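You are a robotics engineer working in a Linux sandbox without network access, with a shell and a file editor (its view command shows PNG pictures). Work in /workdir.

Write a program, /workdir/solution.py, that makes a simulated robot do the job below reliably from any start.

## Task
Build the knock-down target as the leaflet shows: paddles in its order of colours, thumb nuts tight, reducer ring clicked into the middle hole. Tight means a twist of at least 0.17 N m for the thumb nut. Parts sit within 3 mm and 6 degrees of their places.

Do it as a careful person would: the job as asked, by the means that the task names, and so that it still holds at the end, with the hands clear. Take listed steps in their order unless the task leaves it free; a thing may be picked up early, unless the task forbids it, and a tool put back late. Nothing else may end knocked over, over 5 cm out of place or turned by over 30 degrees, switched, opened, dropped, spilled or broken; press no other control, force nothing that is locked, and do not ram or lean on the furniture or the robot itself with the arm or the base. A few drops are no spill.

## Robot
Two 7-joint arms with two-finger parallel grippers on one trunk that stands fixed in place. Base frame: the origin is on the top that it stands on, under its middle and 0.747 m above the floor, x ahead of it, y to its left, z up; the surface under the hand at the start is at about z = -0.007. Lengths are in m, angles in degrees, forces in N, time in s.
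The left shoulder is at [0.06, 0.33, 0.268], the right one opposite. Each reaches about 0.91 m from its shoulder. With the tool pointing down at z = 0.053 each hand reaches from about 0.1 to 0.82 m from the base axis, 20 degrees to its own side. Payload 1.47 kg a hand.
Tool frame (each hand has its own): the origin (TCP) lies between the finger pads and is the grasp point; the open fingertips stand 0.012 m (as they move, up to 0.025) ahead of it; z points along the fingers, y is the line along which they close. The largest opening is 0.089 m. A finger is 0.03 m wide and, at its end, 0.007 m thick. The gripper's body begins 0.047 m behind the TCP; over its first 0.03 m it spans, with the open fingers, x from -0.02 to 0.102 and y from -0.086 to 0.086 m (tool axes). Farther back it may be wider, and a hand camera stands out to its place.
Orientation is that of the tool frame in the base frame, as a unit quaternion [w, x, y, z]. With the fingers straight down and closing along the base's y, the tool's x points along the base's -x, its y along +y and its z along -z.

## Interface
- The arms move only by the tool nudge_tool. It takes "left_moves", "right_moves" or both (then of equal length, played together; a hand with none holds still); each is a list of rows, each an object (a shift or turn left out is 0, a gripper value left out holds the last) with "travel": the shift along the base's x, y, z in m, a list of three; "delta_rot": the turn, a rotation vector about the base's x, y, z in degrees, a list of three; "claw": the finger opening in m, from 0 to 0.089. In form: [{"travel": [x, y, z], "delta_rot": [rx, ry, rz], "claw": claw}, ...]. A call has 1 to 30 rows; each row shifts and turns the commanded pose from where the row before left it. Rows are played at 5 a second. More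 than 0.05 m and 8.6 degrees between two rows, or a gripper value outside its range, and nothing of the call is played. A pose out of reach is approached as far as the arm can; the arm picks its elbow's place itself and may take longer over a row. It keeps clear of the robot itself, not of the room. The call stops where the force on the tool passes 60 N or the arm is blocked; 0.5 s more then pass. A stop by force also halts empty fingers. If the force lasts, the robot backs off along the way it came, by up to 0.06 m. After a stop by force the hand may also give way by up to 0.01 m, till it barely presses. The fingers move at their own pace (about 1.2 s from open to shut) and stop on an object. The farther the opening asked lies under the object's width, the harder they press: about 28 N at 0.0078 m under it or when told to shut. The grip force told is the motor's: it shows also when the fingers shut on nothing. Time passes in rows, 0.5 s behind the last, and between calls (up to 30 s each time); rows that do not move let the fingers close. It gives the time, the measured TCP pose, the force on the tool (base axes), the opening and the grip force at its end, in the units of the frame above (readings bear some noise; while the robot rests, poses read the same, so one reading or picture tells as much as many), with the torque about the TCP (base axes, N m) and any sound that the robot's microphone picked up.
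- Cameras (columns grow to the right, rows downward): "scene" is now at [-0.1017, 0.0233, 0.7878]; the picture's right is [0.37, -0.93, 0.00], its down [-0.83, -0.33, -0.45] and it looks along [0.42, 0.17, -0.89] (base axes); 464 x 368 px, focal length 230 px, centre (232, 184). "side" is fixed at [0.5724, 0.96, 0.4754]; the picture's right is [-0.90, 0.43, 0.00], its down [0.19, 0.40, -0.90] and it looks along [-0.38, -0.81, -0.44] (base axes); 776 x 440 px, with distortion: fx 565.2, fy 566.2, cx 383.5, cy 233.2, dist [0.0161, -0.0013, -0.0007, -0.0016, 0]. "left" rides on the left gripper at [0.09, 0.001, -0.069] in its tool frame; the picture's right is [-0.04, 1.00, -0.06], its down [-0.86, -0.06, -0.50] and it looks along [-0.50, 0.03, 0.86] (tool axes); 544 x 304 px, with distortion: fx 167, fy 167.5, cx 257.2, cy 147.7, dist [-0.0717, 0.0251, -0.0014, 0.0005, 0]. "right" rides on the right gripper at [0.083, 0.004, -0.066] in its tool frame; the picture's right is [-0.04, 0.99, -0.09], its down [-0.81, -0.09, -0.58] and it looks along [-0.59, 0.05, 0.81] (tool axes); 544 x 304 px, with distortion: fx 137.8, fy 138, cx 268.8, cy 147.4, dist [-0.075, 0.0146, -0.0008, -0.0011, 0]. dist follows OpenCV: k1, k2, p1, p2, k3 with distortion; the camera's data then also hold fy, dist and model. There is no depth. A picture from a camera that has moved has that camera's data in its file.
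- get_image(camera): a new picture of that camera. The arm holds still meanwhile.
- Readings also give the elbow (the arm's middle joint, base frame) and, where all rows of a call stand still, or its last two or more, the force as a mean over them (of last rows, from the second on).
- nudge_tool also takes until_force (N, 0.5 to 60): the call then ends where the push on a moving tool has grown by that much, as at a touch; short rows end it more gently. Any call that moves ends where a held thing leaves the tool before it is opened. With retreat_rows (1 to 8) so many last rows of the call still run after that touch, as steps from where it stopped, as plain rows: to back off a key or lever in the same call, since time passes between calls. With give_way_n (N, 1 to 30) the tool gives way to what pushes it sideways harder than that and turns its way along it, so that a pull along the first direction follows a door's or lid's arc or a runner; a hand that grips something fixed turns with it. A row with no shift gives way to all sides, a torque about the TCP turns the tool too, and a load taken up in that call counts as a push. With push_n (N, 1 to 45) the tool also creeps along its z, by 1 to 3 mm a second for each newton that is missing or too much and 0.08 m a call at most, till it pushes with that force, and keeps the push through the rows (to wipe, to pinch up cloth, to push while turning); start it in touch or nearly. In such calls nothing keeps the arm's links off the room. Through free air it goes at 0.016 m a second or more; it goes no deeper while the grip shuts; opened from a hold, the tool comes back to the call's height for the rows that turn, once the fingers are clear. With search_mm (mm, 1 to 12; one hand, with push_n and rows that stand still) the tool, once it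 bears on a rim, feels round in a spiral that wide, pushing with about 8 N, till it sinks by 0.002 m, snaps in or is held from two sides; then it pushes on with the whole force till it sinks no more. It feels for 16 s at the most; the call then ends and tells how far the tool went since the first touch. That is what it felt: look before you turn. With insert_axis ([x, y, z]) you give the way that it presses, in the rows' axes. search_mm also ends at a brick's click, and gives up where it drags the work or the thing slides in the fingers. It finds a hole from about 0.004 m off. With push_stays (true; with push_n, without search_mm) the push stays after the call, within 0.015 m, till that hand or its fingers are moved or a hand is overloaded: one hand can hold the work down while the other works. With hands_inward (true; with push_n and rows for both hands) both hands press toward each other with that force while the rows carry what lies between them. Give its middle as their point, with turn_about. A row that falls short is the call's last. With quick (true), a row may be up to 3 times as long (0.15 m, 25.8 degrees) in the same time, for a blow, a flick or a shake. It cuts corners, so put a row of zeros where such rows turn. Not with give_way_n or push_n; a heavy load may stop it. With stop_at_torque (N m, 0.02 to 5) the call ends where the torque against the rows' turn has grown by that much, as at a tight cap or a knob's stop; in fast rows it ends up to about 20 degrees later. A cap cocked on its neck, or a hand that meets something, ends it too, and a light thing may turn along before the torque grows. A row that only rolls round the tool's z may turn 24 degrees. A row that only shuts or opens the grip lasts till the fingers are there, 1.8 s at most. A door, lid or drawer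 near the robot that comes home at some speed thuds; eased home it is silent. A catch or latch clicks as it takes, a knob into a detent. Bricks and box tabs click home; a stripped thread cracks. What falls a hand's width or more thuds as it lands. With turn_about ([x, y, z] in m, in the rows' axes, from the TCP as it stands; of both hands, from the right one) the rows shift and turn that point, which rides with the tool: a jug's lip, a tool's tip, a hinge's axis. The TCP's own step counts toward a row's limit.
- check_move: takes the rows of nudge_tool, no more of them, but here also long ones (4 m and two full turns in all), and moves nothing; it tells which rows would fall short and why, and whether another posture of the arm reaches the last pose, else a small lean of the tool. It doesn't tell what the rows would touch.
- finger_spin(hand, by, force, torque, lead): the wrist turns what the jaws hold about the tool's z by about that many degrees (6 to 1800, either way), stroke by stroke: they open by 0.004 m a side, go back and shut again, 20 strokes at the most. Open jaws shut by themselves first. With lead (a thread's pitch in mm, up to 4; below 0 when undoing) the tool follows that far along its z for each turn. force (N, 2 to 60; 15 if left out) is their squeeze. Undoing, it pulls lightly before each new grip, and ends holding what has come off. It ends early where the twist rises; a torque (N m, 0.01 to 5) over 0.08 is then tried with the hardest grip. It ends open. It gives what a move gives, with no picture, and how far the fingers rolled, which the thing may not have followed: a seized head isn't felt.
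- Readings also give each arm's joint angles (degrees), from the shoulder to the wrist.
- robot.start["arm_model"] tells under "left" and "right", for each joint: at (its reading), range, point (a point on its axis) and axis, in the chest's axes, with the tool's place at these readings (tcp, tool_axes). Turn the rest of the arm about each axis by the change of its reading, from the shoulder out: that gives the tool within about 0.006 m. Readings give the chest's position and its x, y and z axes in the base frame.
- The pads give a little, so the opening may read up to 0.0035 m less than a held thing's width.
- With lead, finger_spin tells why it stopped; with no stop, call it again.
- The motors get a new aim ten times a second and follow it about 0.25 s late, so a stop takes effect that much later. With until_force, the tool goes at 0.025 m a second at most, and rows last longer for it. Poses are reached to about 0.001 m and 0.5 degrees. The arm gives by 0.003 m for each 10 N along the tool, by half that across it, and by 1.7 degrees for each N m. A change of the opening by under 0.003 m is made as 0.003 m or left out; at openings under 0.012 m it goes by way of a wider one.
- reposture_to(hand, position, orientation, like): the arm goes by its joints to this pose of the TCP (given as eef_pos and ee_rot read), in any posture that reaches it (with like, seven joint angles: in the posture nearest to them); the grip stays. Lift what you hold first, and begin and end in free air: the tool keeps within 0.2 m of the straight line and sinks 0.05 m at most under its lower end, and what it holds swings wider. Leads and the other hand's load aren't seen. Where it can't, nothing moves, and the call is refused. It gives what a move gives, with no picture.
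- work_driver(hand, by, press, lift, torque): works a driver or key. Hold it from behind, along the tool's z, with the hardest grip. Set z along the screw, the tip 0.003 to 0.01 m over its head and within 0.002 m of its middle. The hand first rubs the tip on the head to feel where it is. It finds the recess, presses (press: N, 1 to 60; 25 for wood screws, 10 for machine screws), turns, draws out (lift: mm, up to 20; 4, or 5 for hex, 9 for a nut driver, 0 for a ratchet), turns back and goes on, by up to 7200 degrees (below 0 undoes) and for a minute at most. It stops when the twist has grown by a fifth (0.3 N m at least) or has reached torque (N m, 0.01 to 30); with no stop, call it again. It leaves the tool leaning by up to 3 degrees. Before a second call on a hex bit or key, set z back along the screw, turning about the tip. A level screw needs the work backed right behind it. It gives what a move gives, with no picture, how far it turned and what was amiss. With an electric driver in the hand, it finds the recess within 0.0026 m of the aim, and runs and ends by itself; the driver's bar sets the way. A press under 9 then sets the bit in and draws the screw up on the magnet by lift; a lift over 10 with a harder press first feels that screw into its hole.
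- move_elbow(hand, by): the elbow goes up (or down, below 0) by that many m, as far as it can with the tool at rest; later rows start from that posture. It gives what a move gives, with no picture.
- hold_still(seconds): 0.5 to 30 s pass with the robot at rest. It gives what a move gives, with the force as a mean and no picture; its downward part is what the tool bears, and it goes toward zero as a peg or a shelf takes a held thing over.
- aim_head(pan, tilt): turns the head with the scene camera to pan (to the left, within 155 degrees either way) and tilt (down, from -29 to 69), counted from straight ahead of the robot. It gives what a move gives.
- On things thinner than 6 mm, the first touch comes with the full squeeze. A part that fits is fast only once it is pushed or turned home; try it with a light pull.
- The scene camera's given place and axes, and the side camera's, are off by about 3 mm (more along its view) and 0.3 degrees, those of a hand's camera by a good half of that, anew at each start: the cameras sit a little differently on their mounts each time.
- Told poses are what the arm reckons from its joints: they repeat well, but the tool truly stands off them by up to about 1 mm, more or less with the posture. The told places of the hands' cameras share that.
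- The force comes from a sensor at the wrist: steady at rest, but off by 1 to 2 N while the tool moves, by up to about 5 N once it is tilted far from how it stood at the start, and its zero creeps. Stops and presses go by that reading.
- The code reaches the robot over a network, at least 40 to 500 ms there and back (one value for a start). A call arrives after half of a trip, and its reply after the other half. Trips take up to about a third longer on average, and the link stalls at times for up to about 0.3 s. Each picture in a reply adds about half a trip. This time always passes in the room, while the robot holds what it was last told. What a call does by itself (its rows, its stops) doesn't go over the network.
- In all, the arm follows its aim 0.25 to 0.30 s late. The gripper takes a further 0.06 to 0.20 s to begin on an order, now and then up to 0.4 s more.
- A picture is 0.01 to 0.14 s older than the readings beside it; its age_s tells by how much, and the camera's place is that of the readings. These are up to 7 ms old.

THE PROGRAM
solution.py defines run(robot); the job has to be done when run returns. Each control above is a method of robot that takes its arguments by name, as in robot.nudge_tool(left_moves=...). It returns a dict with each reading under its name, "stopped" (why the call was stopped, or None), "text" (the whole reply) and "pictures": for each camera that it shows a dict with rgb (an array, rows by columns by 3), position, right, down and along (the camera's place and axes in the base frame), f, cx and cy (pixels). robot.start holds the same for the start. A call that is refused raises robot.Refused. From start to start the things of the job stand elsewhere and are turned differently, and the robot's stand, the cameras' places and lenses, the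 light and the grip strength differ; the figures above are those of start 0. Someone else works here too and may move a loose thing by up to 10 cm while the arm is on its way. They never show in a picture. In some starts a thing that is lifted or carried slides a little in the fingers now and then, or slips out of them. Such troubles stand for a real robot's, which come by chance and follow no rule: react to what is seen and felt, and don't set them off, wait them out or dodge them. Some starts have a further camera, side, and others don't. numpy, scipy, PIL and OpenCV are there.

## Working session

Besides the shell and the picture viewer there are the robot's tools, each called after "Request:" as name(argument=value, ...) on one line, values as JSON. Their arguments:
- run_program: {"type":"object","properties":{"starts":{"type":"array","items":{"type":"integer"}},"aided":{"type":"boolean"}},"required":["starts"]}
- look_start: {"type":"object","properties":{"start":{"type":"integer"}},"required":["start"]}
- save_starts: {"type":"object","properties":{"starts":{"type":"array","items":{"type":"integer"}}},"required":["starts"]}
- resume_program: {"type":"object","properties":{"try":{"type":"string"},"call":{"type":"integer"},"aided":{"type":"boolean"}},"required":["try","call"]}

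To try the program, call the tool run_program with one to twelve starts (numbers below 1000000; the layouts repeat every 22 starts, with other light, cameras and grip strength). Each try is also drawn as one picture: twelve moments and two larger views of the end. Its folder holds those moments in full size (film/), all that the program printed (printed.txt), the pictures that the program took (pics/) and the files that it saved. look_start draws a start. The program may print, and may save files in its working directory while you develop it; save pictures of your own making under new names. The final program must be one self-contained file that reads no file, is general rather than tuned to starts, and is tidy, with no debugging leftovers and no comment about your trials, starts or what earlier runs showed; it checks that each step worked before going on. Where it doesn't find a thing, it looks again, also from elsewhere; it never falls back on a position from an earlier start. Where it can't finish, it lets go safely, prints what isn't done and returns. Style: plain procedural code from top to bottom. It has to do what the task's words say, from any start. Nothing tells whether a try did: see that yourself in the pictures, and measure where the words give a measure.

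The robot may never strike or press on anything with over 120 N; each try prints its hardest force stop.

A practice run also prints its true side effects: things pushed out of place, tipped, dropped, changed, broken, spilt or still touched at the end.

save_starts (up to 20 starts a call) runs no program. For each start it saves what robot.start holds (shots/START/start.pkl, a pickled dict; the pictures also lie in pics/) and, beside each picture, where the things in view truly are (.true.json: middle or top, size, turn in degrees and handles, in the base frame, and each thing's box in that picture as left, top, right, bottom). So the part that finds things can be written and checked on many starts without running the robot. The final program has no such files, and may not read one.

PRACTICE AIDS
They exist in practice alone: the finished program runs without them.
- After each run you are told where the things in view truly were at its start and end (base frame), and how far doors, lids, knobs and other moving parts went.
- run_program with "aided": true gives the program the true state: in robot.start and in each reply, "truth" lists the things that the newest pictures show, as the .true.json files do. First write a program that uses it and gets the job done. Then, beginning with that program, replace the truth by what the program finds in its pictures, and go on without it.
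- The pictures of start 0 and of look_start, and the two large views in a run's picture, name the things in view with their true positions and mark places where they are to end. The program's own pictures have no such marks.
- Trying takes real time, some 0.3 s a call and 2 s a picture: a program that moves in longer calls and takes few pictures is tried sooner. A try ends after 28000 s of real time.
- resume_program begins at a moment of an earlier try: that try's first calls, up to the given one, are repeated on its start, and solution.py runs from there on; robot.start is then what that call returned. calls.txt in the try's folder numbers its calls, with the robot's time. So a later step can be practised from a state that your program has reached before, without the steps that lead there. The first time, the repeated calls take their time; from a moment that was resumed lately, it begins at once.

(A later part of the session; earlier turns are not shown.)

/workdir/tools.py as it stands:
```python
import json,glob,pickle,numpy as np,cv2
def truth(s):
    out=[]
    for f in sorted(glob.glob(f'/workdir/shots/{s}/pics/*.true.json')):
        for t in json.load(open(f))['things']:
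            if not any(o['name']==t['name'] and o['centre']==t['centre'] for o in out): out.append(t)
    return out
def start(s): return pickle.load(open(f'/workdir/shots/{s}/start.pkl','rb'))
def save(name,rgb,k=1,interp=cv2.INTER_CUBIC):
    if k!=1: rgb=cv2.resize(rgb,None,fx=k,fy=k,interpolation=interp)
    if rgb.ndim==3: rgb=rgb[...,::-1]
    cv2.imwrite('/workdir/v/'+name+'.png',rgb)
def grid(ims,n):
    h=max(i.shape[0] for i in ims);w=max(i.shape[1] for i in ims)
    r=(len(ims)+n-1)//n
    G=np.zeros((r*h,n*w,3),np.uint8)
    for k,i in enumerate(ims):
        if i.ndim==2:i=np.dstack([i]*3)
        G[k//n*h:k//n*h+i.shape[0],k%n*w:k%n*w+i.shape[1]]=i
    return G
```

View /workdir/v/s0.png

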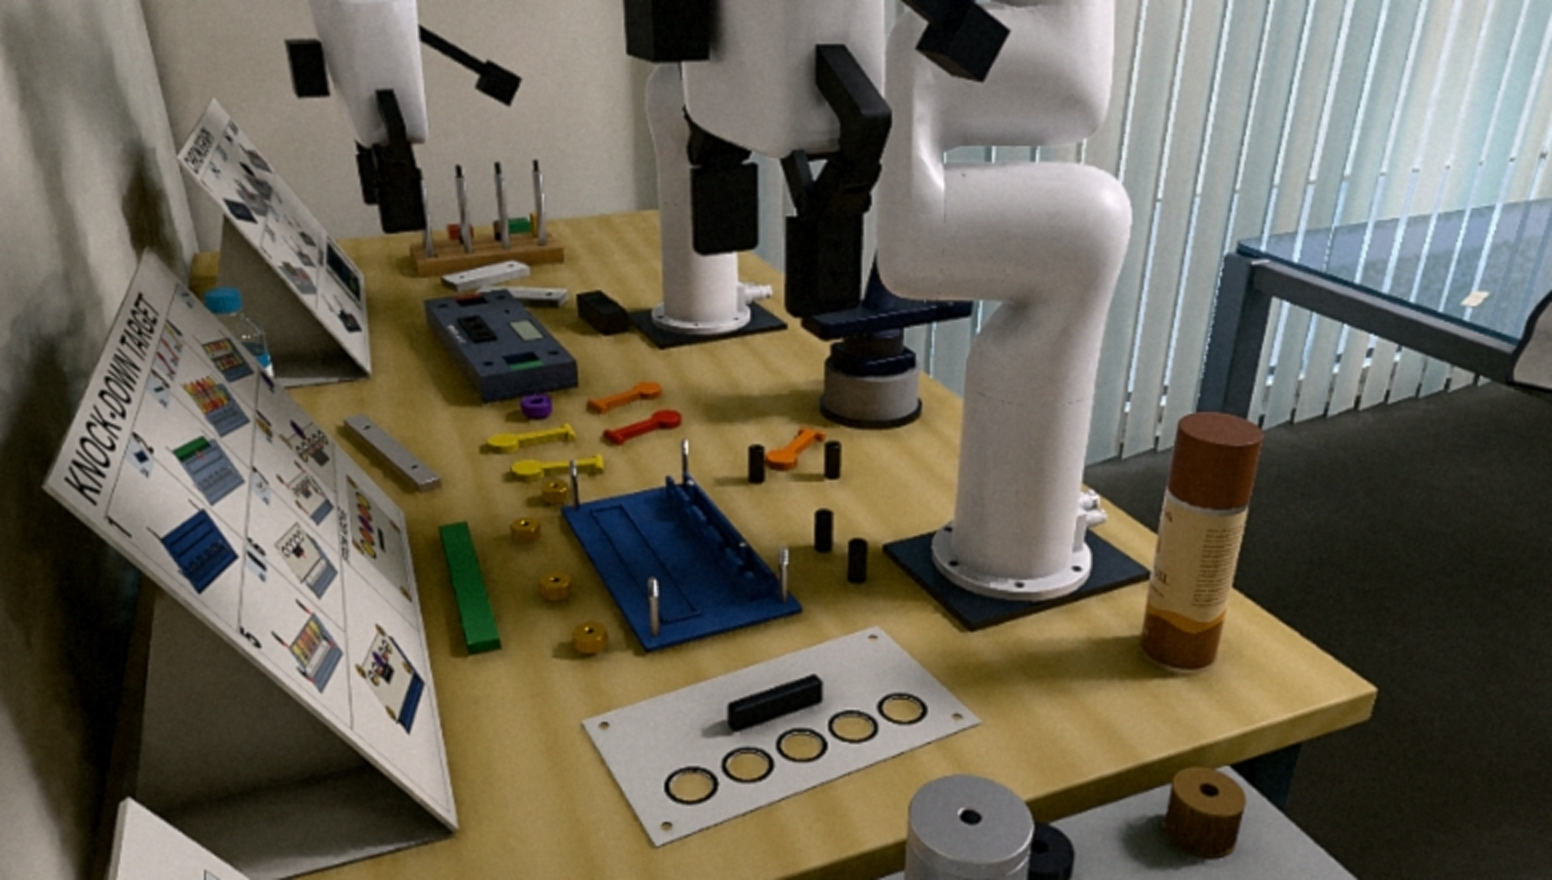

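View /workdir/v/s0s.png

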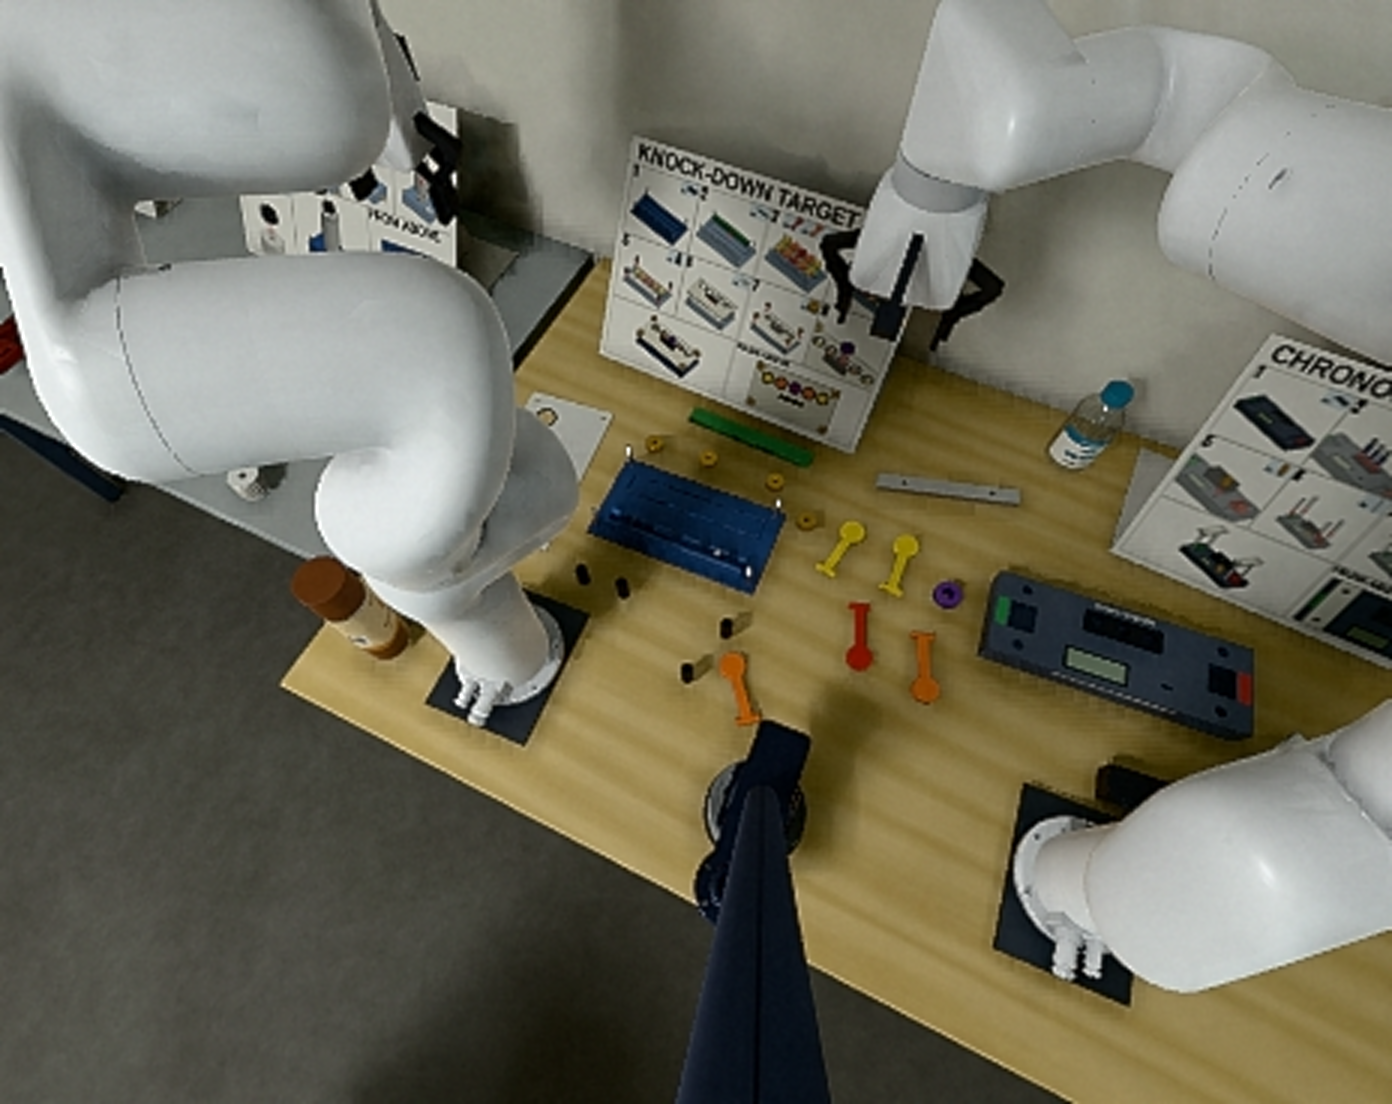

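```bash
cd /workdir; python3 -c "
from tools import *
save('g1',grid([start(s)['pictures']['scene']['rgb'] for s in range(1,13)],4))
save('g2',grid([start(s)['pictures']['side']['rgb'] for s in range(1,7)],2))
"
```

```text
(no output)
```

View /workdir/v/g1.png

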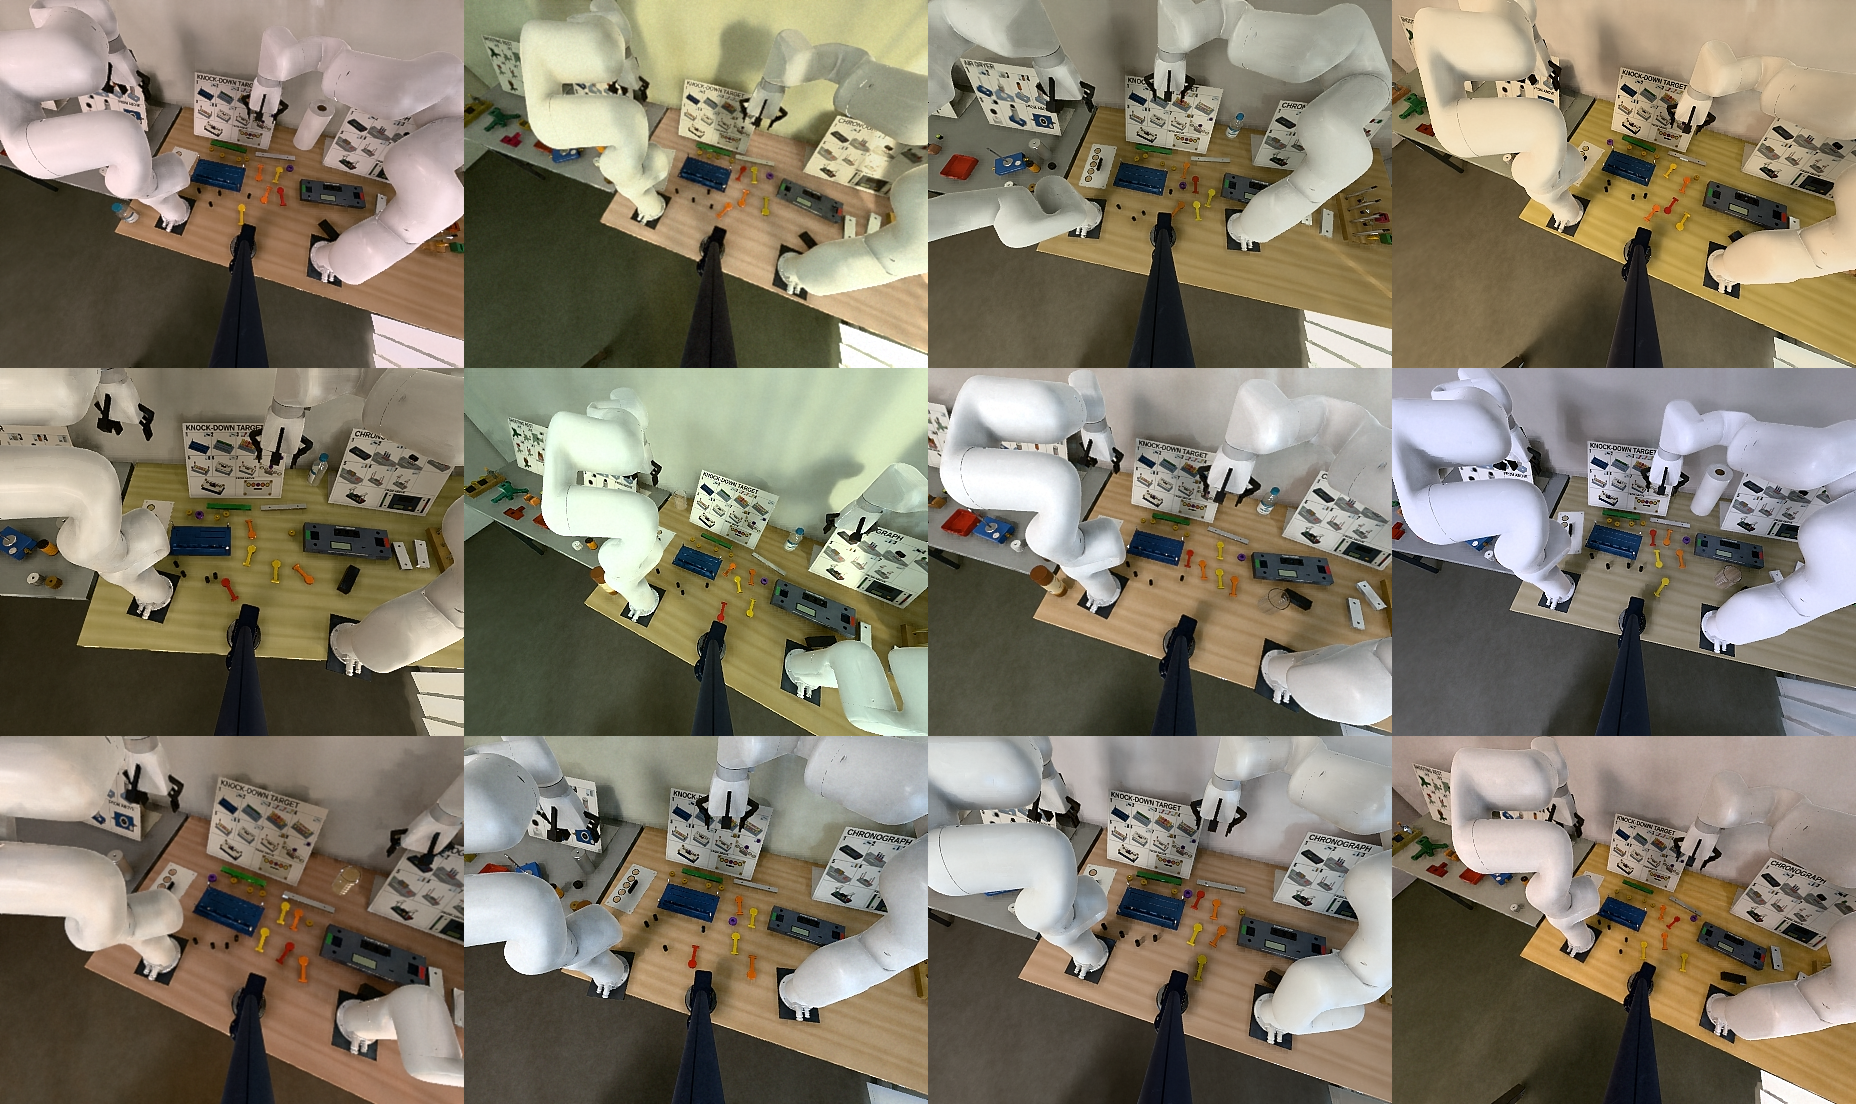

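View /workdir/v/g2.png

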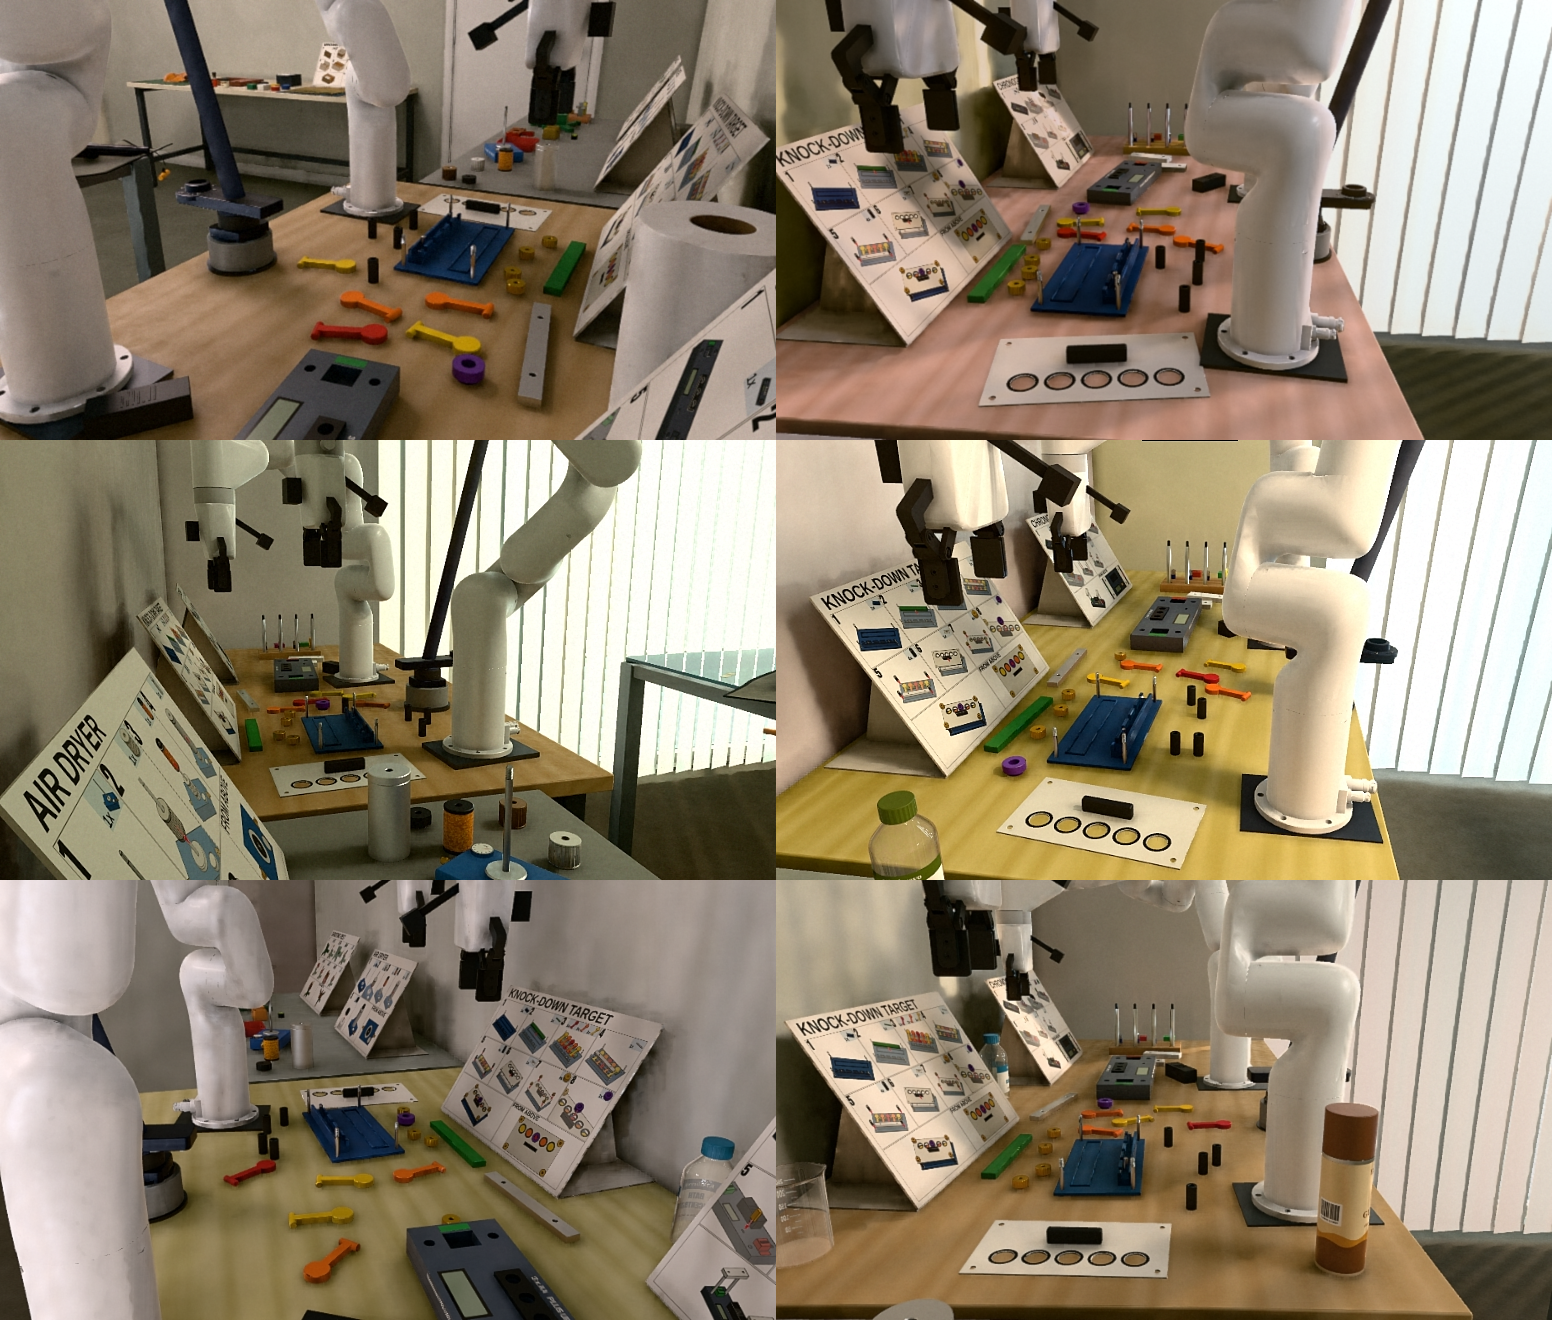

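Request:
save_starts(starts=[20,21,22,23,24,25,26,27,28,29,30,31,32,33,34,35,36,37,38,39])

```text
shots/20: start.pkl, pics/000_scene.true.json, pics/000_right.true.json, pics/000_left.true.json, pics/000_side.true.json
shots/21: start.pkl, pics/000_scene.true.json, pics/000_right.true.json, pics/000_left.true.json, pics/000_side.true.json
shots/22: start.pkl, pics/000_scene.true.json, pics/000_right.true.json, pics/000_left.true.json, pics/000_side.true.json
shots/23: start.pkl, pics/000_scene.true.json, pics/000_right.true.json, pics/000_left.true.json, pics/000_side.true.json
shots/24: start.pkl, pics/000_scene.true.json, pics/000_right.true.json, pics/000_left.true.json, pics/000_side.true.json
shots/25: start.pkl, pics/000_scene.true.json, pics/000_right.true.json, pics/000_left.true.json, pics/000_side.true.json
shots/26: start.pkl, pics/000_scene.true.json, pics/000_right.true.json, pics/000_left.true.json, pics/000_side.true.json
shots/27: start.pkl, pics/000_scene.true.json, pics/000_right.true.json, pics/000_left.true.json, pics/000_side.true.json
shots/28: start.pkl, pics/000_scene.true.json, pics/000_right.true.json, pics/000_left.true.json, pics/000_side.true.json
shots/29: start.pkl, pics/000_scene.true.json, pics/000_right.true.json, pics/000_left.true.json, pics/000_side.true.json
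shots/30: start.pkl, pics/000_scene.true.json, pics/000_right.true.json, pics/000_left.true.json, pics/000_side.true.json
shots/31: start.pkl, pics/000_scene.true.json, pics/000_right.true.json, pics/000_left.true.json, pics/000_side.true.json
shots/32: start.pkl, pics/000_scene.true.json, pics/000_right.true.json, pics/000_left.true.json, pics/000_side.true.json
shots/33: start.pkl, pics/000_scene.true.json, pics/000_right.true.json, pics/000_left.true.json, pics/000_side.true.json
shots/34: start.pkl, pics/000_scene.true.json, pics/000_right.true.json, pics/000_left.true.json, pics/000_side.true.json
shots/35: start.pkl, pics/000_scene.true.json, pics/000_right.true.json, pics/000_left.true.json, pics/000_side.true.json
shots/36: start.pkl, pics/000_scene.true.json, pics/000_right.true.json, pics/000_left.true.json, pics/000_side.true.json
shots/37: start.pkl, pics/000_scene.true.json, pics/000_right.true.json, pics/000_left.true.json, pics/000_side.true.json
shots/38: start.pkl, pics/000_scene.true.json, pics/000_right.true.json, pics/000_left.true.json, pics/000_side.true.json
shots/39: start.pkl, pics/000_scene.true.json, pics/000_right.true.json, pics/000_left.true.json, pics/000_side.true.json
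```

```bash
cd /workdir; python3 -c "
from tools import *
for s in (0,22,1,23):
    d=start(s)
    print('==',s,d['left_eef_pos'],d['right_eef_pos'],d['left_joint angles'],d['right_joint angles'],list(d['pictures']))
    for t in sorted(truth(s),key=lambda t:t['name']):
        print('  ',t['name'],t['centre'],t['size'],t['yaw'],t['tilt'])
import collections
D=collections.defaultdict(list)
for s in range(40):
    d=start(s)
    print(s,d['left_joint angles'],d['right_joint angles'],[round(d['pictures'][k]['f']) for k in ('scene','left','right')],'side' in d['pictures'])
    for t in truth(s): D[t['name'].split()[-1]].append(t['centre']+t['size']+[t['yaw'],t['tilt']])
np.set_printoptions(suppress=True,precision=3,linewidth=150)
for k,v in D.items(): print(k,len(v),np.min(v,0),np.max(v,0))
for h in ('left','right'):
  A=[]
  for s in range(40):
    d=start(s);p=d['pictures'][h]
    R=np.diag([-1,1,-1.])
    A.append(np.r_[R@(p['position']-d[h+'_eef_pos']),R@p['along'],R@p['right'],p['f'],p['cx'],p['cy'],d[h+'_ee_rot']])
  print(np.min(A,0));print(np.max(A,0))
"
```

```text
== 0 [0.3672, 0.5253, 0.3413] [0.4612, 0.0392, 0.2693] [-61.9, -24.6, 23.2, 120.0, 9.5, 82.9, 138.2] [36.5, 13.5, 7.0, 93.4, -1.7, 73.2, -136.2] ['scene', 'right', 'left', 'side']
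   buffer strip [0.464, 0.172, -0.001] [0.184, 0.023, 0.012] -95.0 0
   face plate [0.313, 0.426, 0.003] [0.232, 0.126, 0.021] 3.0 0
   keeper bar [0.481, -0.101, -0.002] [0.188, 0.021, 0.011] -76.0 0
   orange paddle [0.228, -0.131, -0.002] [0.031, 0.086, 0.01] 106.0 0
   orange paddle [0.122, 0.063, -0.002] [0.031, 0.086, 0.01] -54.0 0
   red paddle [0.237, -0.05, -0.002] [0.031, 0.086, 0.01] 106.0 0
   spacer [0.181, 0.293, 0.01] [0.015, 0.015, 0.035] -158.0 0
   spacer [0.183, 0.239, 0.01] [0.015, 0.015, 0.035] 149.0 0
   spacer [0.181, 0.101, 0.01] [0.015, 0.015, 0.035] 175.0 0
   spacer [0.113, 0.124, 0.01] [0.015, 0.015, 0.035] -178.0 0
   target back [0.304, 0.203, 0.021] [0.232, 0.126, 0.056] -91.0 0
   thumb nut [0.4, 0.291, 0.001] [0.024, 0.024, 0.015] 153.0 0
   thumb nut [0.404, 0.213, 0.001] [0.024, 0.024, 0.015] -141.0 0
   thumb nut [0.403, 0.116, 0.001] [0.024, 0.024, 0.015] 154.0 0
   yellow paddle [0.35, -0.071, -0.002] [0.031, 0.086, 0.01] -92.0 0
   yellow paddle [0.344, 0.004, -0.002] [0.031, 0.086, 0.01] -104.0 0
== 22 [0.386, 0.4728, 0.3407] [0.39, 0.0331, 0.3153] [-48.4, -25.5, 19.3, 121.4, 8.2, 83.0, 148.2] [41.6, 2.2, 6.2, 100.0, -0.2, 77.8, -132.1] ['scene', 'right', 'left', 'side']
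   buffer strip [0.464, 0.172, -0.001] [0.184, 0.023, 0.012] -95.0 0
   face plate [0.313, 0.426, 0.003] [0.232, 0.126, 0.021] 3.0 0
   keeper bar [0.481, -0.101, -0.002] [0.188, 0.021, 0.011] -76.0 0
   orange paddle [0.228, -0.131, -0.002] [0.031, 0.086, 0.01] 106.0 0
   orange paddle [0.122, 0.063, -0.002] [0.031, 0.086, 0.01] -54.0 0
   red paddle [0.237, -0.05, -0.002] [0.031, 0.086, 0.01] 106.0 0
   spacer [0.181, 0.293, 0.01] [0.015, 0.015, 0.035] -158.0 0
   spacer [0.183, 0.239, 0.01] [0.015, 0.015, 0.035] 149.0 0
   spacer [0.181, 0.101, 0.01] [0.015, 0.015, 0.035] 175.0 0
   spacer [0.113, 0.124, 0.01] [0.015, 0.015, 0.035] -178.0 0
   target back [0.304, 0.203, 0.021] [0.232, 0.126, 0.056] -91.0 0
   thumb nut [0.4, 0.291, 0.001] [0.024, 0.024, 0.015] 153.0 0
   thumb nut [0.404, 0.213, 0.001] [0.024, 0.024, 0.015] -141.0 0
   thumb nut [0.403, 0.116, 0.001] [0.024, 0.024, 0.015] 154.0 0
   yellow paddle [0.35, -0.071, -0.002] [0.031, 0.086, 0.01] -92.0 0
   yellow paddle [0.344, 0.004, -0.002] [0.031, 0.086, 0.01] -104.0 0
== 1 [0.3629, 0.5283, 0.3405] [0.4583, 0.0655, 0.2667] [-45.7, -23.0, 10.0, 120.6, 3.9, 82.1, 142.9] [40.7, 16.7, 4.8, 89.3, -1.4, 74.0, -134.3] ['scene', 'right', 'left', 'side']
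   buffer strip [0.476, 0.213, 0.001] [0.2, 0.025, 0.013] -91.0 0
   face plate [0.27, 0.428, 0.006] [0.253, 0.137, 0.023] -2.0 0
   keeper bar [0.487, -0.039, 0.0] [0.204, 0.023, 0.012] -81.0 0
   orange paddle [0.261, -0.042, 0.0] [0.034, 0.094, 0.011] 80.0 0
   orange paddle [0.368, 0.016, 0.0] [0.034, 0.094, 0.011] 95.0 0
   red paddle [0.273, -0.111, 0.0] [0.034, 0.094, 0.011] -69.0 0
   spacer [0.183, 0.266, 0.013] [0.017, 0.017, 0.038] -142.0 0
   spacer [0.199, 0.169, 0.013] [0.017, 0.017, 0.038] 179.0 0
   spacer [0.135, 0.191, 0.013] [0.017, 0.017, 0.038] 158.0 0
   spacer [0.225, 0.034, 0.013] [0.017, 0.017, 0.038] 178.0 0
   target back [0.297, 0.209, 0.025] [0.253, 0.137, 0.061] -87.0 0
   thumb nut [0.432, 0.295, 0.003] [0.026, 0.026, 0.017] 174.0 0
   thumb nut [0.409, 0.227, 0.003] [0.026, 0.026, 0.017] -174.0 0
   thumb nut [0.41, 0.136, 0.003] [0.026, 0.026, 0.017] -160.0 0
   yellow paddle [0.135, 0.045, 0.0] [0.034, 0.094, 0.011] -75.0 0
   yellow paddle [0.383, -0.072, 0.0] [0.034, 0.094, 0.011] -96.0 0
== 23 [0.3672, 0.5416, 0.3431] [0.454, 0.0895, 0.2473] [-54.4, -21.3, 16.0, 118.3, 5.9, 82.4, 139.9] [43.0, 20.1, 4.7, 87.8, -1.7, 72.2, -132.2] ['scene', 'right', 'left', 'side']
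   buffer strip [0.476, 0.213, 0.001] [0.2, 0.025, 0.013] -91.0 0
   face plate [0.27, 0.428, 0.006] [0.253, 0.137, 0.023] -2.0 0
   keeper bar [0.487, -0.039, 0.0] [0.204, 0.023, 0.012] -81.0 0
   orange paddle [0.261, -0.042, 0.0] [0.034, 0.094, 0.011] 80.0 0
   orange paddle [0.368, 0.016, 0.0] [0.034, 0.094, 0.011] 95.0 0
   red paddle [0.273, -0.111, 0.0] [0.034, 0.094, 0.011] -69.0 0
   spacer [0.183, 0.266, 0.013] [0.017, 0.017, 0.038] -142.0 0
   spacer [0.199, 0.169, 0.013] [0.017, 0.017, 0.038] 179.0 0
   spacer [0.135, 0.191, 0.013] [0.017, 0.017, 0.038] 158.0 0
   spacer [0.225, 0.034, 0.013] [0.017, 0.017, 0.038] 178.0 0
   target back [0.297, 0.209, 0.025] [0.253, 0.137, 0.061] -87.0 0
   thumb nut [0.432, 0.295, 0.003] [0.026, 0.026, 0.017] 174.0 0
   thumb nut [0.409, 0.227, 0.003] [0.026, 0.026, 0.017] -174.0 0
   thumb nut [0.41, 0.136, 0.003] [0.026, 0.026, 0.017] -160.0 0
   yellow paddle [0.135, 0.045, 0.0] [0.034, 0.094, 0.011] -75.0 0
   yellow paddle [0.383, -0.072, 0.0] [0.034, 0.094, 0.011] -96.0 0
0 [-61.9, -24.6, 23.2, 120.0, 9.5, 82.9, 138.2] [36.5, 13.5, 7.0, 93.4, -1.7, 73.2, -136.2] [230, 167, 138] True
1 [-45.7, -23.0, 10.0, 120.6, 3.9, 82.1, 142.9] [40.7, 16.7, 4.8, 89.3, -1.4, 74.0, -134.3] [181, 148, 241] True
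2 [-61.1, -20.3, 26.2, 122.3, 9.1, 76.3, 141.5] [32.7, 10.8, 9.2, 93.8, -1.8, 75.5, -137.8] [175, 172, 184] True
3 [45.9, -45.3, -26.9, 131.0, -18.8, 91.0, -154.0] [31.5, 10.5, 10.2, 94.4, -1.9, 75.4, -137.9] [185, 172, 163] True
4 [-64.5, -22.8, 30.4, 117.8, 11.4, 82.4, 142.6] [22.0, 6.0, 15.6, 107.9, -1.7, 66.4, -141.9] [189, 157, 147] True
5 [-52.1, -18.7, 28.5, 117.7, 9.0, 78.9, 153.4] [35.2, 11.5, 7.1, 92.0, -1.5, 76.6, -137.6] [233, 146, 127] True
6 [-72.4, -23.0, 43.4, 116.9, 15.7, 80.7, 146.0] [104.9, -41.0, -87.5, 110.9, -42.6, 75.9, -149.2] [185, 167, 159] True
7 [-43.2, -16.1, 18.9, 129.5, 5.7, 65.9, 152.6] [44.6, 3.7, 4.2, 98.5, -0.3, 77.8, -131.0] [216, 174, 173] True
8 [-64.0, -23.4, 29.8, 122.6, 11.7, 78.1, 141.5] [26.1, 8.9, 14.3, 101.1, -2.3, 70.2, -139.0] [187, 161, 139] True
9 [-34.0, -27.7, 16.2, 124.7, 7.5, 82.1, 159.5] [105.0, -42.9, -86.7, 110.7, -44.2, 77.1, -148.2] [238, 160, 159] True
10 [-40.7, -24.8, 21.0, 127.9, 9.0, 75.5, 156.2] [24.4, 6.1, 14.3, 92.8, -1.5, 81.3, -141.2] [219, 170, 154] True
11 [-58.7, -22.4, 26.1, 126.7, 10.1, 73.8, 142.8] [24.5, 22.3, 17.1, 81.1, -6.6, 77.6, -138.2] [220, 163, 158] True
12 [-54.5, -18.1, 20.3, 125.3, 6.5, 71.9, 142.8] [34.1, 11.5, 8.1, 95.5, -1.6, 73.2, -137.6] [175, 123, 169] True
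13 [-75.6, -18.2, 46.7, 120.5, 13.8, 72.8, 145.4] [103.6, -35.4, -84.0, 103.5, -35.6, 82.3, -153.6] [173, 147, 136] True
14 [59.8, -39.6, -36.1, 132.8, -22.3, 81.6, -146.1] [27.6, -3.9, 3.0, 115.2, 0.2, 68.7, -149.6] [192, 166, 174] True
15 [-47.3, -12.9, 28.8, 111.5, 6.2, 79.9, 159.8] [32.9, 10.9, 9.2, 92.2, -1.8, 77.0, -137.7] [221, 182, 177] True
16 [-70.8, -20.7, 47.9, 125.2, 16.1, 69.7, 149.7] [14.1, 22.2, 24.7, 82.6, -9.3, 77.2, -140.8] [202, 128, 192] True
17 [-57.1, -21.8, 23.6, 117.2, 8.6, 83.0, 143.9] [44.4, 2.8, 3.8, 99.6, -0.2, 77.5, -131.8] [217, 176, 180] True
18 [-59.9, -23.3, 25.6, 127.2, 10.2, 74.2, 141.1] [42.9, 19.8, 5.0, 83.6, -2.1, 76.8, -132.0] [222, 167, 175] True
19 [-50.9, -24.3, 12.0, 120.4, 5.0, 83.4, 139.5] [44.1, 4.0, 4.8, 103.1, -0.3, 72.9, -131.0] [225, 165, 147] True
20 [-44.9, -22.4, 10.8, 123.2, 4.2, 79.0, 144.4] [44.8, 5.2, 5.1, 97.3, -0.5, 77.6, -130.1] [199, 172, 152] True
21 [-60.8, -25.8, 31.2, 126.8, 13.4, 76.0, 144.3] [103.0, -31.0, -85.0, 101.9, -31.3, 82.4, -156.6] [198, 160, 157] True
22 [-48.4, -25.5, 19.3, 121.4, 8.2, 83.0, 148.2] [41.6, 2.2, 6.2, 100.0, -0.2, 77.8, -132.1] [220, 161, 178] True
23 [-54.4, -21.3, 16.0, 118.3, 5.9, 82.4, 139.9] [43.0, 20.1, 4.7, 87.8, -1.7, 72.2, -132.2] [218, 166, 170] True
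24 [-57.4, -23.5, 21.9, 124.5, 8.7, 77.7, 140.9] [30.1, 7.2, 9.2, 91.7, -1.2, 81.3, -140.6] [228, 196, 136] True
25 [-62.6, -14.5, 42.7, 127.4, 10.9, 63.8, 154.3] [31.6, 11.8, 10.5, 99.4, -2.3, 69.0, -137.3] [183, 195, 172] True
26 [-66.0, -22.0, 40.0, 125.2, 14.7, 72.5, 147.3] [26.8, 9.5, 14.1, 99.1, -2.5, 71.8, -138.5] [212, 161, 149] True
27 [-50.4, -22.5, 16.1, 122.6, 6.2, 79.2, 143.3] [33.3, 12.0, 9.6, 89.0, -2.0, 79.2, -136.9] [220, 153, 179] True
28 [-66.6, -23.8, 30.2, 117.2, 11.8, 83.7, 140.2] [-73.6, 51.1, 97.0, 109.8, -51.1, 82.9, -143.8] [229, 174, 143] True
29 [-56.9, -33.6, 20.4, 136.9, 11.6, 75.2, 137.4] [43.5, 2.6, 4.4, 105.5, -0.2, 71.9, -132.1] [231, 149, 182] True
30 [-41.9, -46.9, 18.4, 147.9, 13.5, 77.9, 148.1] [27.4, 11.1, 14.3, 100.9, -2.9, 68.3, -137.4] [184, 265, 154] True
31 [-58.8, -24.0, 21.5, 121.7, 8.7, 80.9, 139.7] [105.1, -42.9, -86.7, 110.7, -44.2, 77.1, -148.2] [217, 152, 148] True
32 [-52.5, -18.6, 28.4, 118.5, 9.1, 78.3, 153.0] [33.1, 11.1, 9.1, 88.3, -1.8, 80.7, -137.7] [216, 172, 159] True
33 [-60.2, -15.1, 39.1, 128.1, 10.6, 64.1, 153.3] [34.4, 12.2, 8.4, 91.8, -1.8, 76.1, -136.9] [208, 158, 130] True
34 [-56.1, -40.5, 18.9, 134.7, 12.0, 84.4, 137.0] [37.7, 14.1, 5.7, 96.6, -1.5, 69.2, -136.2] [200, 144, 161] True
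35 [-60.7, -46.3, 28.9, 143.8, 20.8, 79.4, 136.1] [-73.1, 49.4, 101.1, 104.2, -48.2, 89.0, -145.2] [180, 184, 167] True
36 [82.0, -46.5, -59.2, 127.1, -38.8, 83.2, -141.6] [26.7, -4.0, 3.0, 119.8, 0.3, 64.2, -150.3] [183, 176, 156] True
37 [-49.4, -19.8, 20.3, 128.8, 7.1, 70.0, 147.3] [38.8, 14.1, 4.7, 80.3, -1.1, 85.6, -136.6] [202, 268, 164] True
38 [-72.5, -21.4, 45.5, 128.6, 16.4, 67.6, 144.6] [22.5, 5.8, 16.0, 99.8, -1.7, 74.7, -141.2] [205, 180, 172] True
39 [-56.7, -35.9, 27.8, 140.1, 16.6, 73.3, 141.5] [45.3, 5.0, 4.3, 95.9, -0.5, 79.1, -130.2] [181, 171, 179] True
back 40 [   0.257    0.082    0.018    0.222    0.12     0.054 -102.       0.   ] [  0.384   0.241   0.03    0.259   0.14    0.063 -76.      0.   ]
strip 40 [   0.421    0.047   -0.004    0.175    0.022    0.011 -105.       0.   ] [  0.53    0.229   0.006   0.205   0.026   0.013 -78.      0.   ]
paddle 200 [   0.121   -0.199   -0.005    0.03     0.082    0.009 -130.       0.   ] [  0.424   0.083   0.005   0.035   0.096   0.011 144.      0.   ]
bar 40 [   0.385   -0.207   -0.004    0.179    0.02     0.01  -109.       0.   ] [  0.533  -0.031   0.005   0.209   0.024   0.012 -72.      0.   ]
spacer 160 [   0.062   -0.021    0.008    0.015    0.015    0.033 -180.       0.   ] [  0.289   0.339   0.018   0.017   0.017   0.039 180.      0.   ]
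plate 40 [  0.232   0.325   0.001   0.222   0.12    0.02  -17.      0.   ] [ 0.451  0.471  0.011  0.259  0.14   0.024 19.     0.   ]
nut 120 [   0.337   -0.217   -0.002    0.023    0.023    0.015 -179.       0.   ] [  0.52    0.339   0.008   0.027   0.027   0.017 180.      0.   ]
[  0.083  -0.006  -0.07   -0.59   -0.067   0.805  -0.098   0.994  -0.082 123.1   256.5   142.9    -0.002  -0.003   1.     -0.002]
[  0.095   0.005  -0.063  -0.447   0.064   0.894   0.101   1.      0.097 268.4   288.3   161.1     0.001   0.004   1.      0.002]
[  0.084  -0.005  -0.07   -0.588  -0.064   0.807  -0.075   0.994  -0.092 126.6   255.7   142.9    -0.001  -0.001   1.     -0.003]
[  0.095   0.005  -0.063  -0.446   0.068   0.895   0.086   0.999   0.099 240.6   288.3   161.1     0.001   0.001   1.      0.001]
```

```bash
cd /workdir; cat >> tools.py <<'E'
def ray(p,u,v):
    K=np.array([[p['f'],0,p['cx']],[0,p.get('fy',p['f']),p['cy']],[0,0,1.]])
    x,y=cv2.undistortPoints(np.array([[[u,v]]],float),K,np.array(p.get('dist',np.zeros(5)),float))[0,0]
    d=x*np.array(p['right'])+y*np.array(p['down'])+np.array(p['along'])
    return np.array(p['position']),d/np.linalg.norm(d)
def tri(rs):
    A=sum(np.eye(3)-np.outer(d,d) for o,d in rs);b=sum((np.eye(3)-np.outer(d,d))@o for o,d in rs)
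    return np.linalg.solve(A,b)
E
python3 -c "
from tools import *
P=start(0)['pictures']
for a,b in (((635,137),(44,487)),((600,352),(456,830)),((852,452),(403,515))):
    print(tri([ray(P['scene'],a[0]/3,a[1]/3),ray(P['side'],b[0]/2,b[1]/2)]))
print(tri([ray(P['scene'],764/3,722/3),ray(P['side'],815/2,322/2)]))
"
cat > base.py <<'E'
import numpy as np, pickle, cv2
from scipy.spatial.transform import Rotation as Rot
S={}
def note(r):
    S.update({k:v for k,v in r.items() if k!='pictures'}); return r
def pose(h):
    q=S[h+'_ee_rot']
    return np.array(S[h+'_eef_pos']),Rot.from_quat([q[1],q[2],q[3],q[0]]).as_matrix()
def down(yaw):
    c,s=np.cos(np.radians(yaw)),np.sin(np.radians(yaw))
    return np.array([[c,s,0],[s,-c,0],[0,0,-1.]])
def goto(robot,h,p,R,claw=None,step=0.04,**kw):
    p0,R0=pose(h)
    d=np.array(p)-p0; rv=np.degrees(Rot.from_matrix(R@R0.T).as_rotvec())
    n=int(max(1,np.ceil(np.linalg.norm(d)/step),np.ceil(np.linalg.norm(rv)/8)))
    row={'travel':(d/n).tolist(),'delta_rot':(rv/n).tolist()}
    if claw is not None: row['claw']=claw
    r=note(robot.nudge_tool(**{h+'_moves':[row]*n},**kw))
    e=np.linalg.norm(pose(h)[0]-p)
    if r['stopped'] or e>0.002: print('goto',h,p,e,r['text'])
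    return r
PICS=[]
def snap(robot,h,tag=''):
    r=note(robot.get_image(camera=h)); p=r['pictures'][h]; p['tag']=tag;p['truth']=r.get('truth'); p['cam']=h
    if h!='scene' and h!='side': p['pose']=pose(h)
    PICS.append(p); pickle.dump(PICS,open('pics.pkl','wb')); return p
E
cat base.py > solution.py; cat >> solution.py <<'E'
def run(robot):
    note(robot.start)
    print([a for a in dir(robot) if not a.startswith('_')])
    print(robot.start.get('truth'))
    r=goto(robot,'right',[0.35,-0.3,0.3],down(180))
    print(r['text']); print(r.keys(), r['pictures'].keys())
    TL=np.array([0.684,0.331,0.215]);BL=np.array([0.52,0.335,-0.005]);BR=np.array([0.515,0.03,-0.005])
E
```

```text
[0.67110044 0.414874   0.24155361]
[ 0.5256595   0.43098349 -0.00665212]
[ 0.49028677  0.02864166 -0.00598388]
[0.0710926  0.0170527  0.10511392]
```

```bash
cd /workdir; cat base.py > solution.py; cat >> solution.py <<'E'
def run(robot):
    note(robot.start)
    print([a for a in dir(robot) if not a.startswith('_')])
    r=goto(robot,'right',[0.35,-0.3,0.3],down(180))
    print(r['text']); print(r.keys(), r['pictures'].keys())
    TL=np.array([0.671,0.415,0.2416]);BL=np.array([0.526,0.431,-0.007]);BR=np.array([0.490,0.029,-0.006])
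    u=BR-BL; v=TL-BL; n=np.cross(u,v); n/=np.linalg.norm(n)
    cam=np.array([0.09,0.001,-0.069])
    R=Rot.from_euler('z',-5,degrees=True).as_matrix()@Rot.from_euler('y',-40,degrees=True).as_matrix()@down(180)
    h='left'
    def look(c,R,tag):
        goto(robot,h,c-R@cam,R); snap(robot,h,tag)
    look(BL+u/2+v*.55+n*.22,R,'all')
    for b,aa in ((0.75,(.125,.375,.625,.875)),(0.47,(.875,.625,.375,.125)),(0.17,(.25,.5,.75))):
        for a in aa:
            look(BL+u*a+v*b+n*.135,R,'leaf')
    R=Rot.from_euler('y',20,degrees=True).as_matrix()@down(180)
    goto(robot,h,[0.38,0.2,0.15],down(180))
    for y in (0.13,0.2,0.27):
        look(np.array([0.30,y,0.135]),down(180),'back')
    goto(robot,h,[0.38,0.2,0.15],down(180))
    goto(robot,h,[0.33,0.2,0.15],down(-90))
    for y in (0.27,0.2,0.13,0.06,0.0,-0.07,-0.13):
        look(np.array([0.30,y,0.135]),down(-90),'back')
    snap(robot,'scene')
    print(S['text'])
E
```

```text
(no output)
```

Request:
run_program(starts=[0], aided=true)

```text
start 0: the program ran to its end; ended at 49 s after 49 calls; force stops 0; side effects: none; picture: runs/003_start0/film.png
truly, at the start (base frame, m): target back middle [0.304, 0.203, 0.021], turned -91.0 degrees; buffer strip middle [0.464, 0.172, -0.001], turned -95.0 degrees; yellow paddle middle [0.35, -0.071, -0.002], turned -92.0 degrees; orange paddle middle [0.228, -0.131, -0.002], turned 106.0 degrees; red paddle middle [0.237, -0.05, -0.002], turned 106.0 degrees; orange paddle middle [0.122, 0.063, -0.002], turned -54.0 degrees; yellow paddle middle [0.344, 0.004, -0.002], turned -104.0 degrees; keeper bar middle [0.481, -0.101, -0.002], turned -76.0 degrees; spacer middle [0.181, 0.293, 0.01], turned -158.0 degrees; spacer middle [0.183,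 0.239, 0.01], turned 149.0 degrees; spacer middle [0.181, 0.101, 0.01], turned 175.0 degrees; spacer middle [0.113, 0.124, 0.01], turned -178.0 degrees; face plate middle [0.313, 0.426, 0.003], turned 3.0 degrees; thumb nut middle [0.4, 0.291, 0.001], turned 153.0 degrees; thumb nut middle [0.404, 0.213, 0.001], turned -141.0 degrees; thumb nut middle [0.403, 0.116, 0.001], turned 154.0 degrees
truly, at the end (base frame, m): target back middle [0.304, 0.203, 0.021], turned -91.0 degrees; buffer strip middle [0.464, 0.172, -0.001], turned -95.0 degrees; yellow paddle middle [0.35, -0.071, -0.002], turned -92.0 degrees; orange paddle middle [0.228, -0.131, -0.002], turned 106.0 degrees; red paddle middle [0.237, -0.05, -0.002], turned 106.0 degrees; orange paddle middle [0.122, 0.063, -0.002], turned -54.0 degrees; yellow paddle middle [0.344, 0.004, -0.002], turned -104.0 degrees; keeper bar middle [0.481, -0.101, -0.002], turned -76.0 degrees; spacer middle [0.181, 0.293, 0.01], turned -158.0 degrees; spacer middle [0.183, 0.239, 0.01], turned 149.0 degrees; spacer middle [0.181, 0.101, 0.01], turned 175.0 degrees; spacer middle [0.113, 0.124, 0.01], turned -178.0 degrees; face plate middle [0.313, 0.426, 0.003], turned 3.0 degrees; thumb nut middle [0.4, 0.291, 0.001], turned 153.0 degrees; thumb nut middle [0.404, 0.213, 0.001], turned -141.0 degrees; thumb nut middle [0.427, 0.167, 0.001], turned 154.0 degrees
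y 0.017 m and 8.0 degrees)
right_eef_pos: [0.35, -0.2997, 0.2994]
right_ee_rot: [0.0, 0.0, 1.0, 0.0]
right_ft_force: [0.1, 0.2, 0.0]
right_ft_torque: [-0.03, 0.02, 0.0]
right_finger_gap: 0.0889
right_grip_force: 0.1
right_joint angles: [21.8, -38.2, -11.7, 137.7, -7.3, 80.0, -166.2]
right_elbow: [-0.0669, -0.3919, 0.5301]
left joints allow a turn about the tool's z of: [360.0, 0.0]
chest position: [-0.0, -0.0, 0.2679]
chest axes: [[1.0, 0.0, 0.0], [0.0, 1.0, 0.0], [0.0, 0.0, 1.0]]
head pan, tilt: [21.8, 63.3]
goto left [0.301 0.02  0.066] 0.21064011963536292 clock: 46.8
left_eef_pos: [0.3699, 0.2006, 0.1497]
left_ee_rot: [0.001, -0.168, 0.986, 0.001]
left_ft_force: [0.5, 0.1, -0.1]
left_ft_torque: [0.0, 0.07, 0.01]
left_finger_gap: 0.0889
left_grip_force: 0.1
left_joint angles: [-56.3, -64.9, 68.2, 145.3, 58.3, 80.7, 175.3]
left_elbow: [-0.042, 0.0891, 0.4101]
left hand out of reach, approached as far as the arm can: row 1 (row 1: the arm would meet the robot's body; short by 0.023 m and 8.0 degrees)
right_eef_pos: [0.35, -0.2997, 0.2994]
right_ee_rot: [0.0, 0.0, 1.0, 0.0]
right_ft_force: [0.1, 0.0, 0.1]
right_ft_torque: [-0.01, 0.02, 0.0]
right_finger_gap: 0.0889
right_grip_force: 0.2
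right_joint angles: [21.8, -38.2, -11.7, 137.7, -7.3, 80.0, -166.2]
right_elbow: [-0.0669, -0.3919, 0.5301]
left joints allow a turn about the tool's z of: [360.0, 0.0]
chest position: [-0.0, -0.0, 0.2679]
chest axes: [[1.0, 0.0, 0.0], [0.0, 1.0, 0.0], [0.0, 0.0, 1.0]]
head pan, tilt: [21.8, 63.3]
goto left [ 0.301 -0.04   0.066] 0.2638963053928569 clock: 48.0
left_eef_pos: [0.3699, 0.2006, 0.1497]
left_ee_rot: [0.001, -0.168, 0.986, 0.001]
left_ft_force: [0.3, 0.1, 0.0]
left_ft_torque: [0.01, 0.05, 0.0]
left_finger_gap: 0.0889
left_grip_force: 0.1
left_joint angles: [-56.3, -64.9, 68.2, 145.3, 58.3, 80.7, 175.3]
left_elbow: [-0.042, 0.0891, 0.4101]
left hand out of reach, approached as far as the arm can: row 1 (row 1: the arm would meet the robot's body; short by 0.029 m and 8.0 degrees)
right_eef_pos: [0.35, -0.2997, 0.2994]
right_ee_rot: [0.0, 0.0, 1.0, 0.0]
right_ft_force: [0.1, 0.0, 0.1]
right_ft_torque: [-0.01, 0.02, 0.0]
right_finger_gap: 0.0889
right_grip_force: 0.0
right_joint angles: [21.8, -38.2, -11.7, 137.7, -7.3, 80.0, -166.2]
right_elbow: [-0.0669, -0.3919, 0.5301]
left joints allow a turn about the tool's z of: [360.0, 0.0]
chest position: [-0.0, -0.0, 0.2679]
chest axes: [[1.0, 0.0, 0.0], [0.0, 1.0, 0.0], [0.0, 0.0, 1.0]]
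head pan, tilt: [21.8, 63.3]
taken
```

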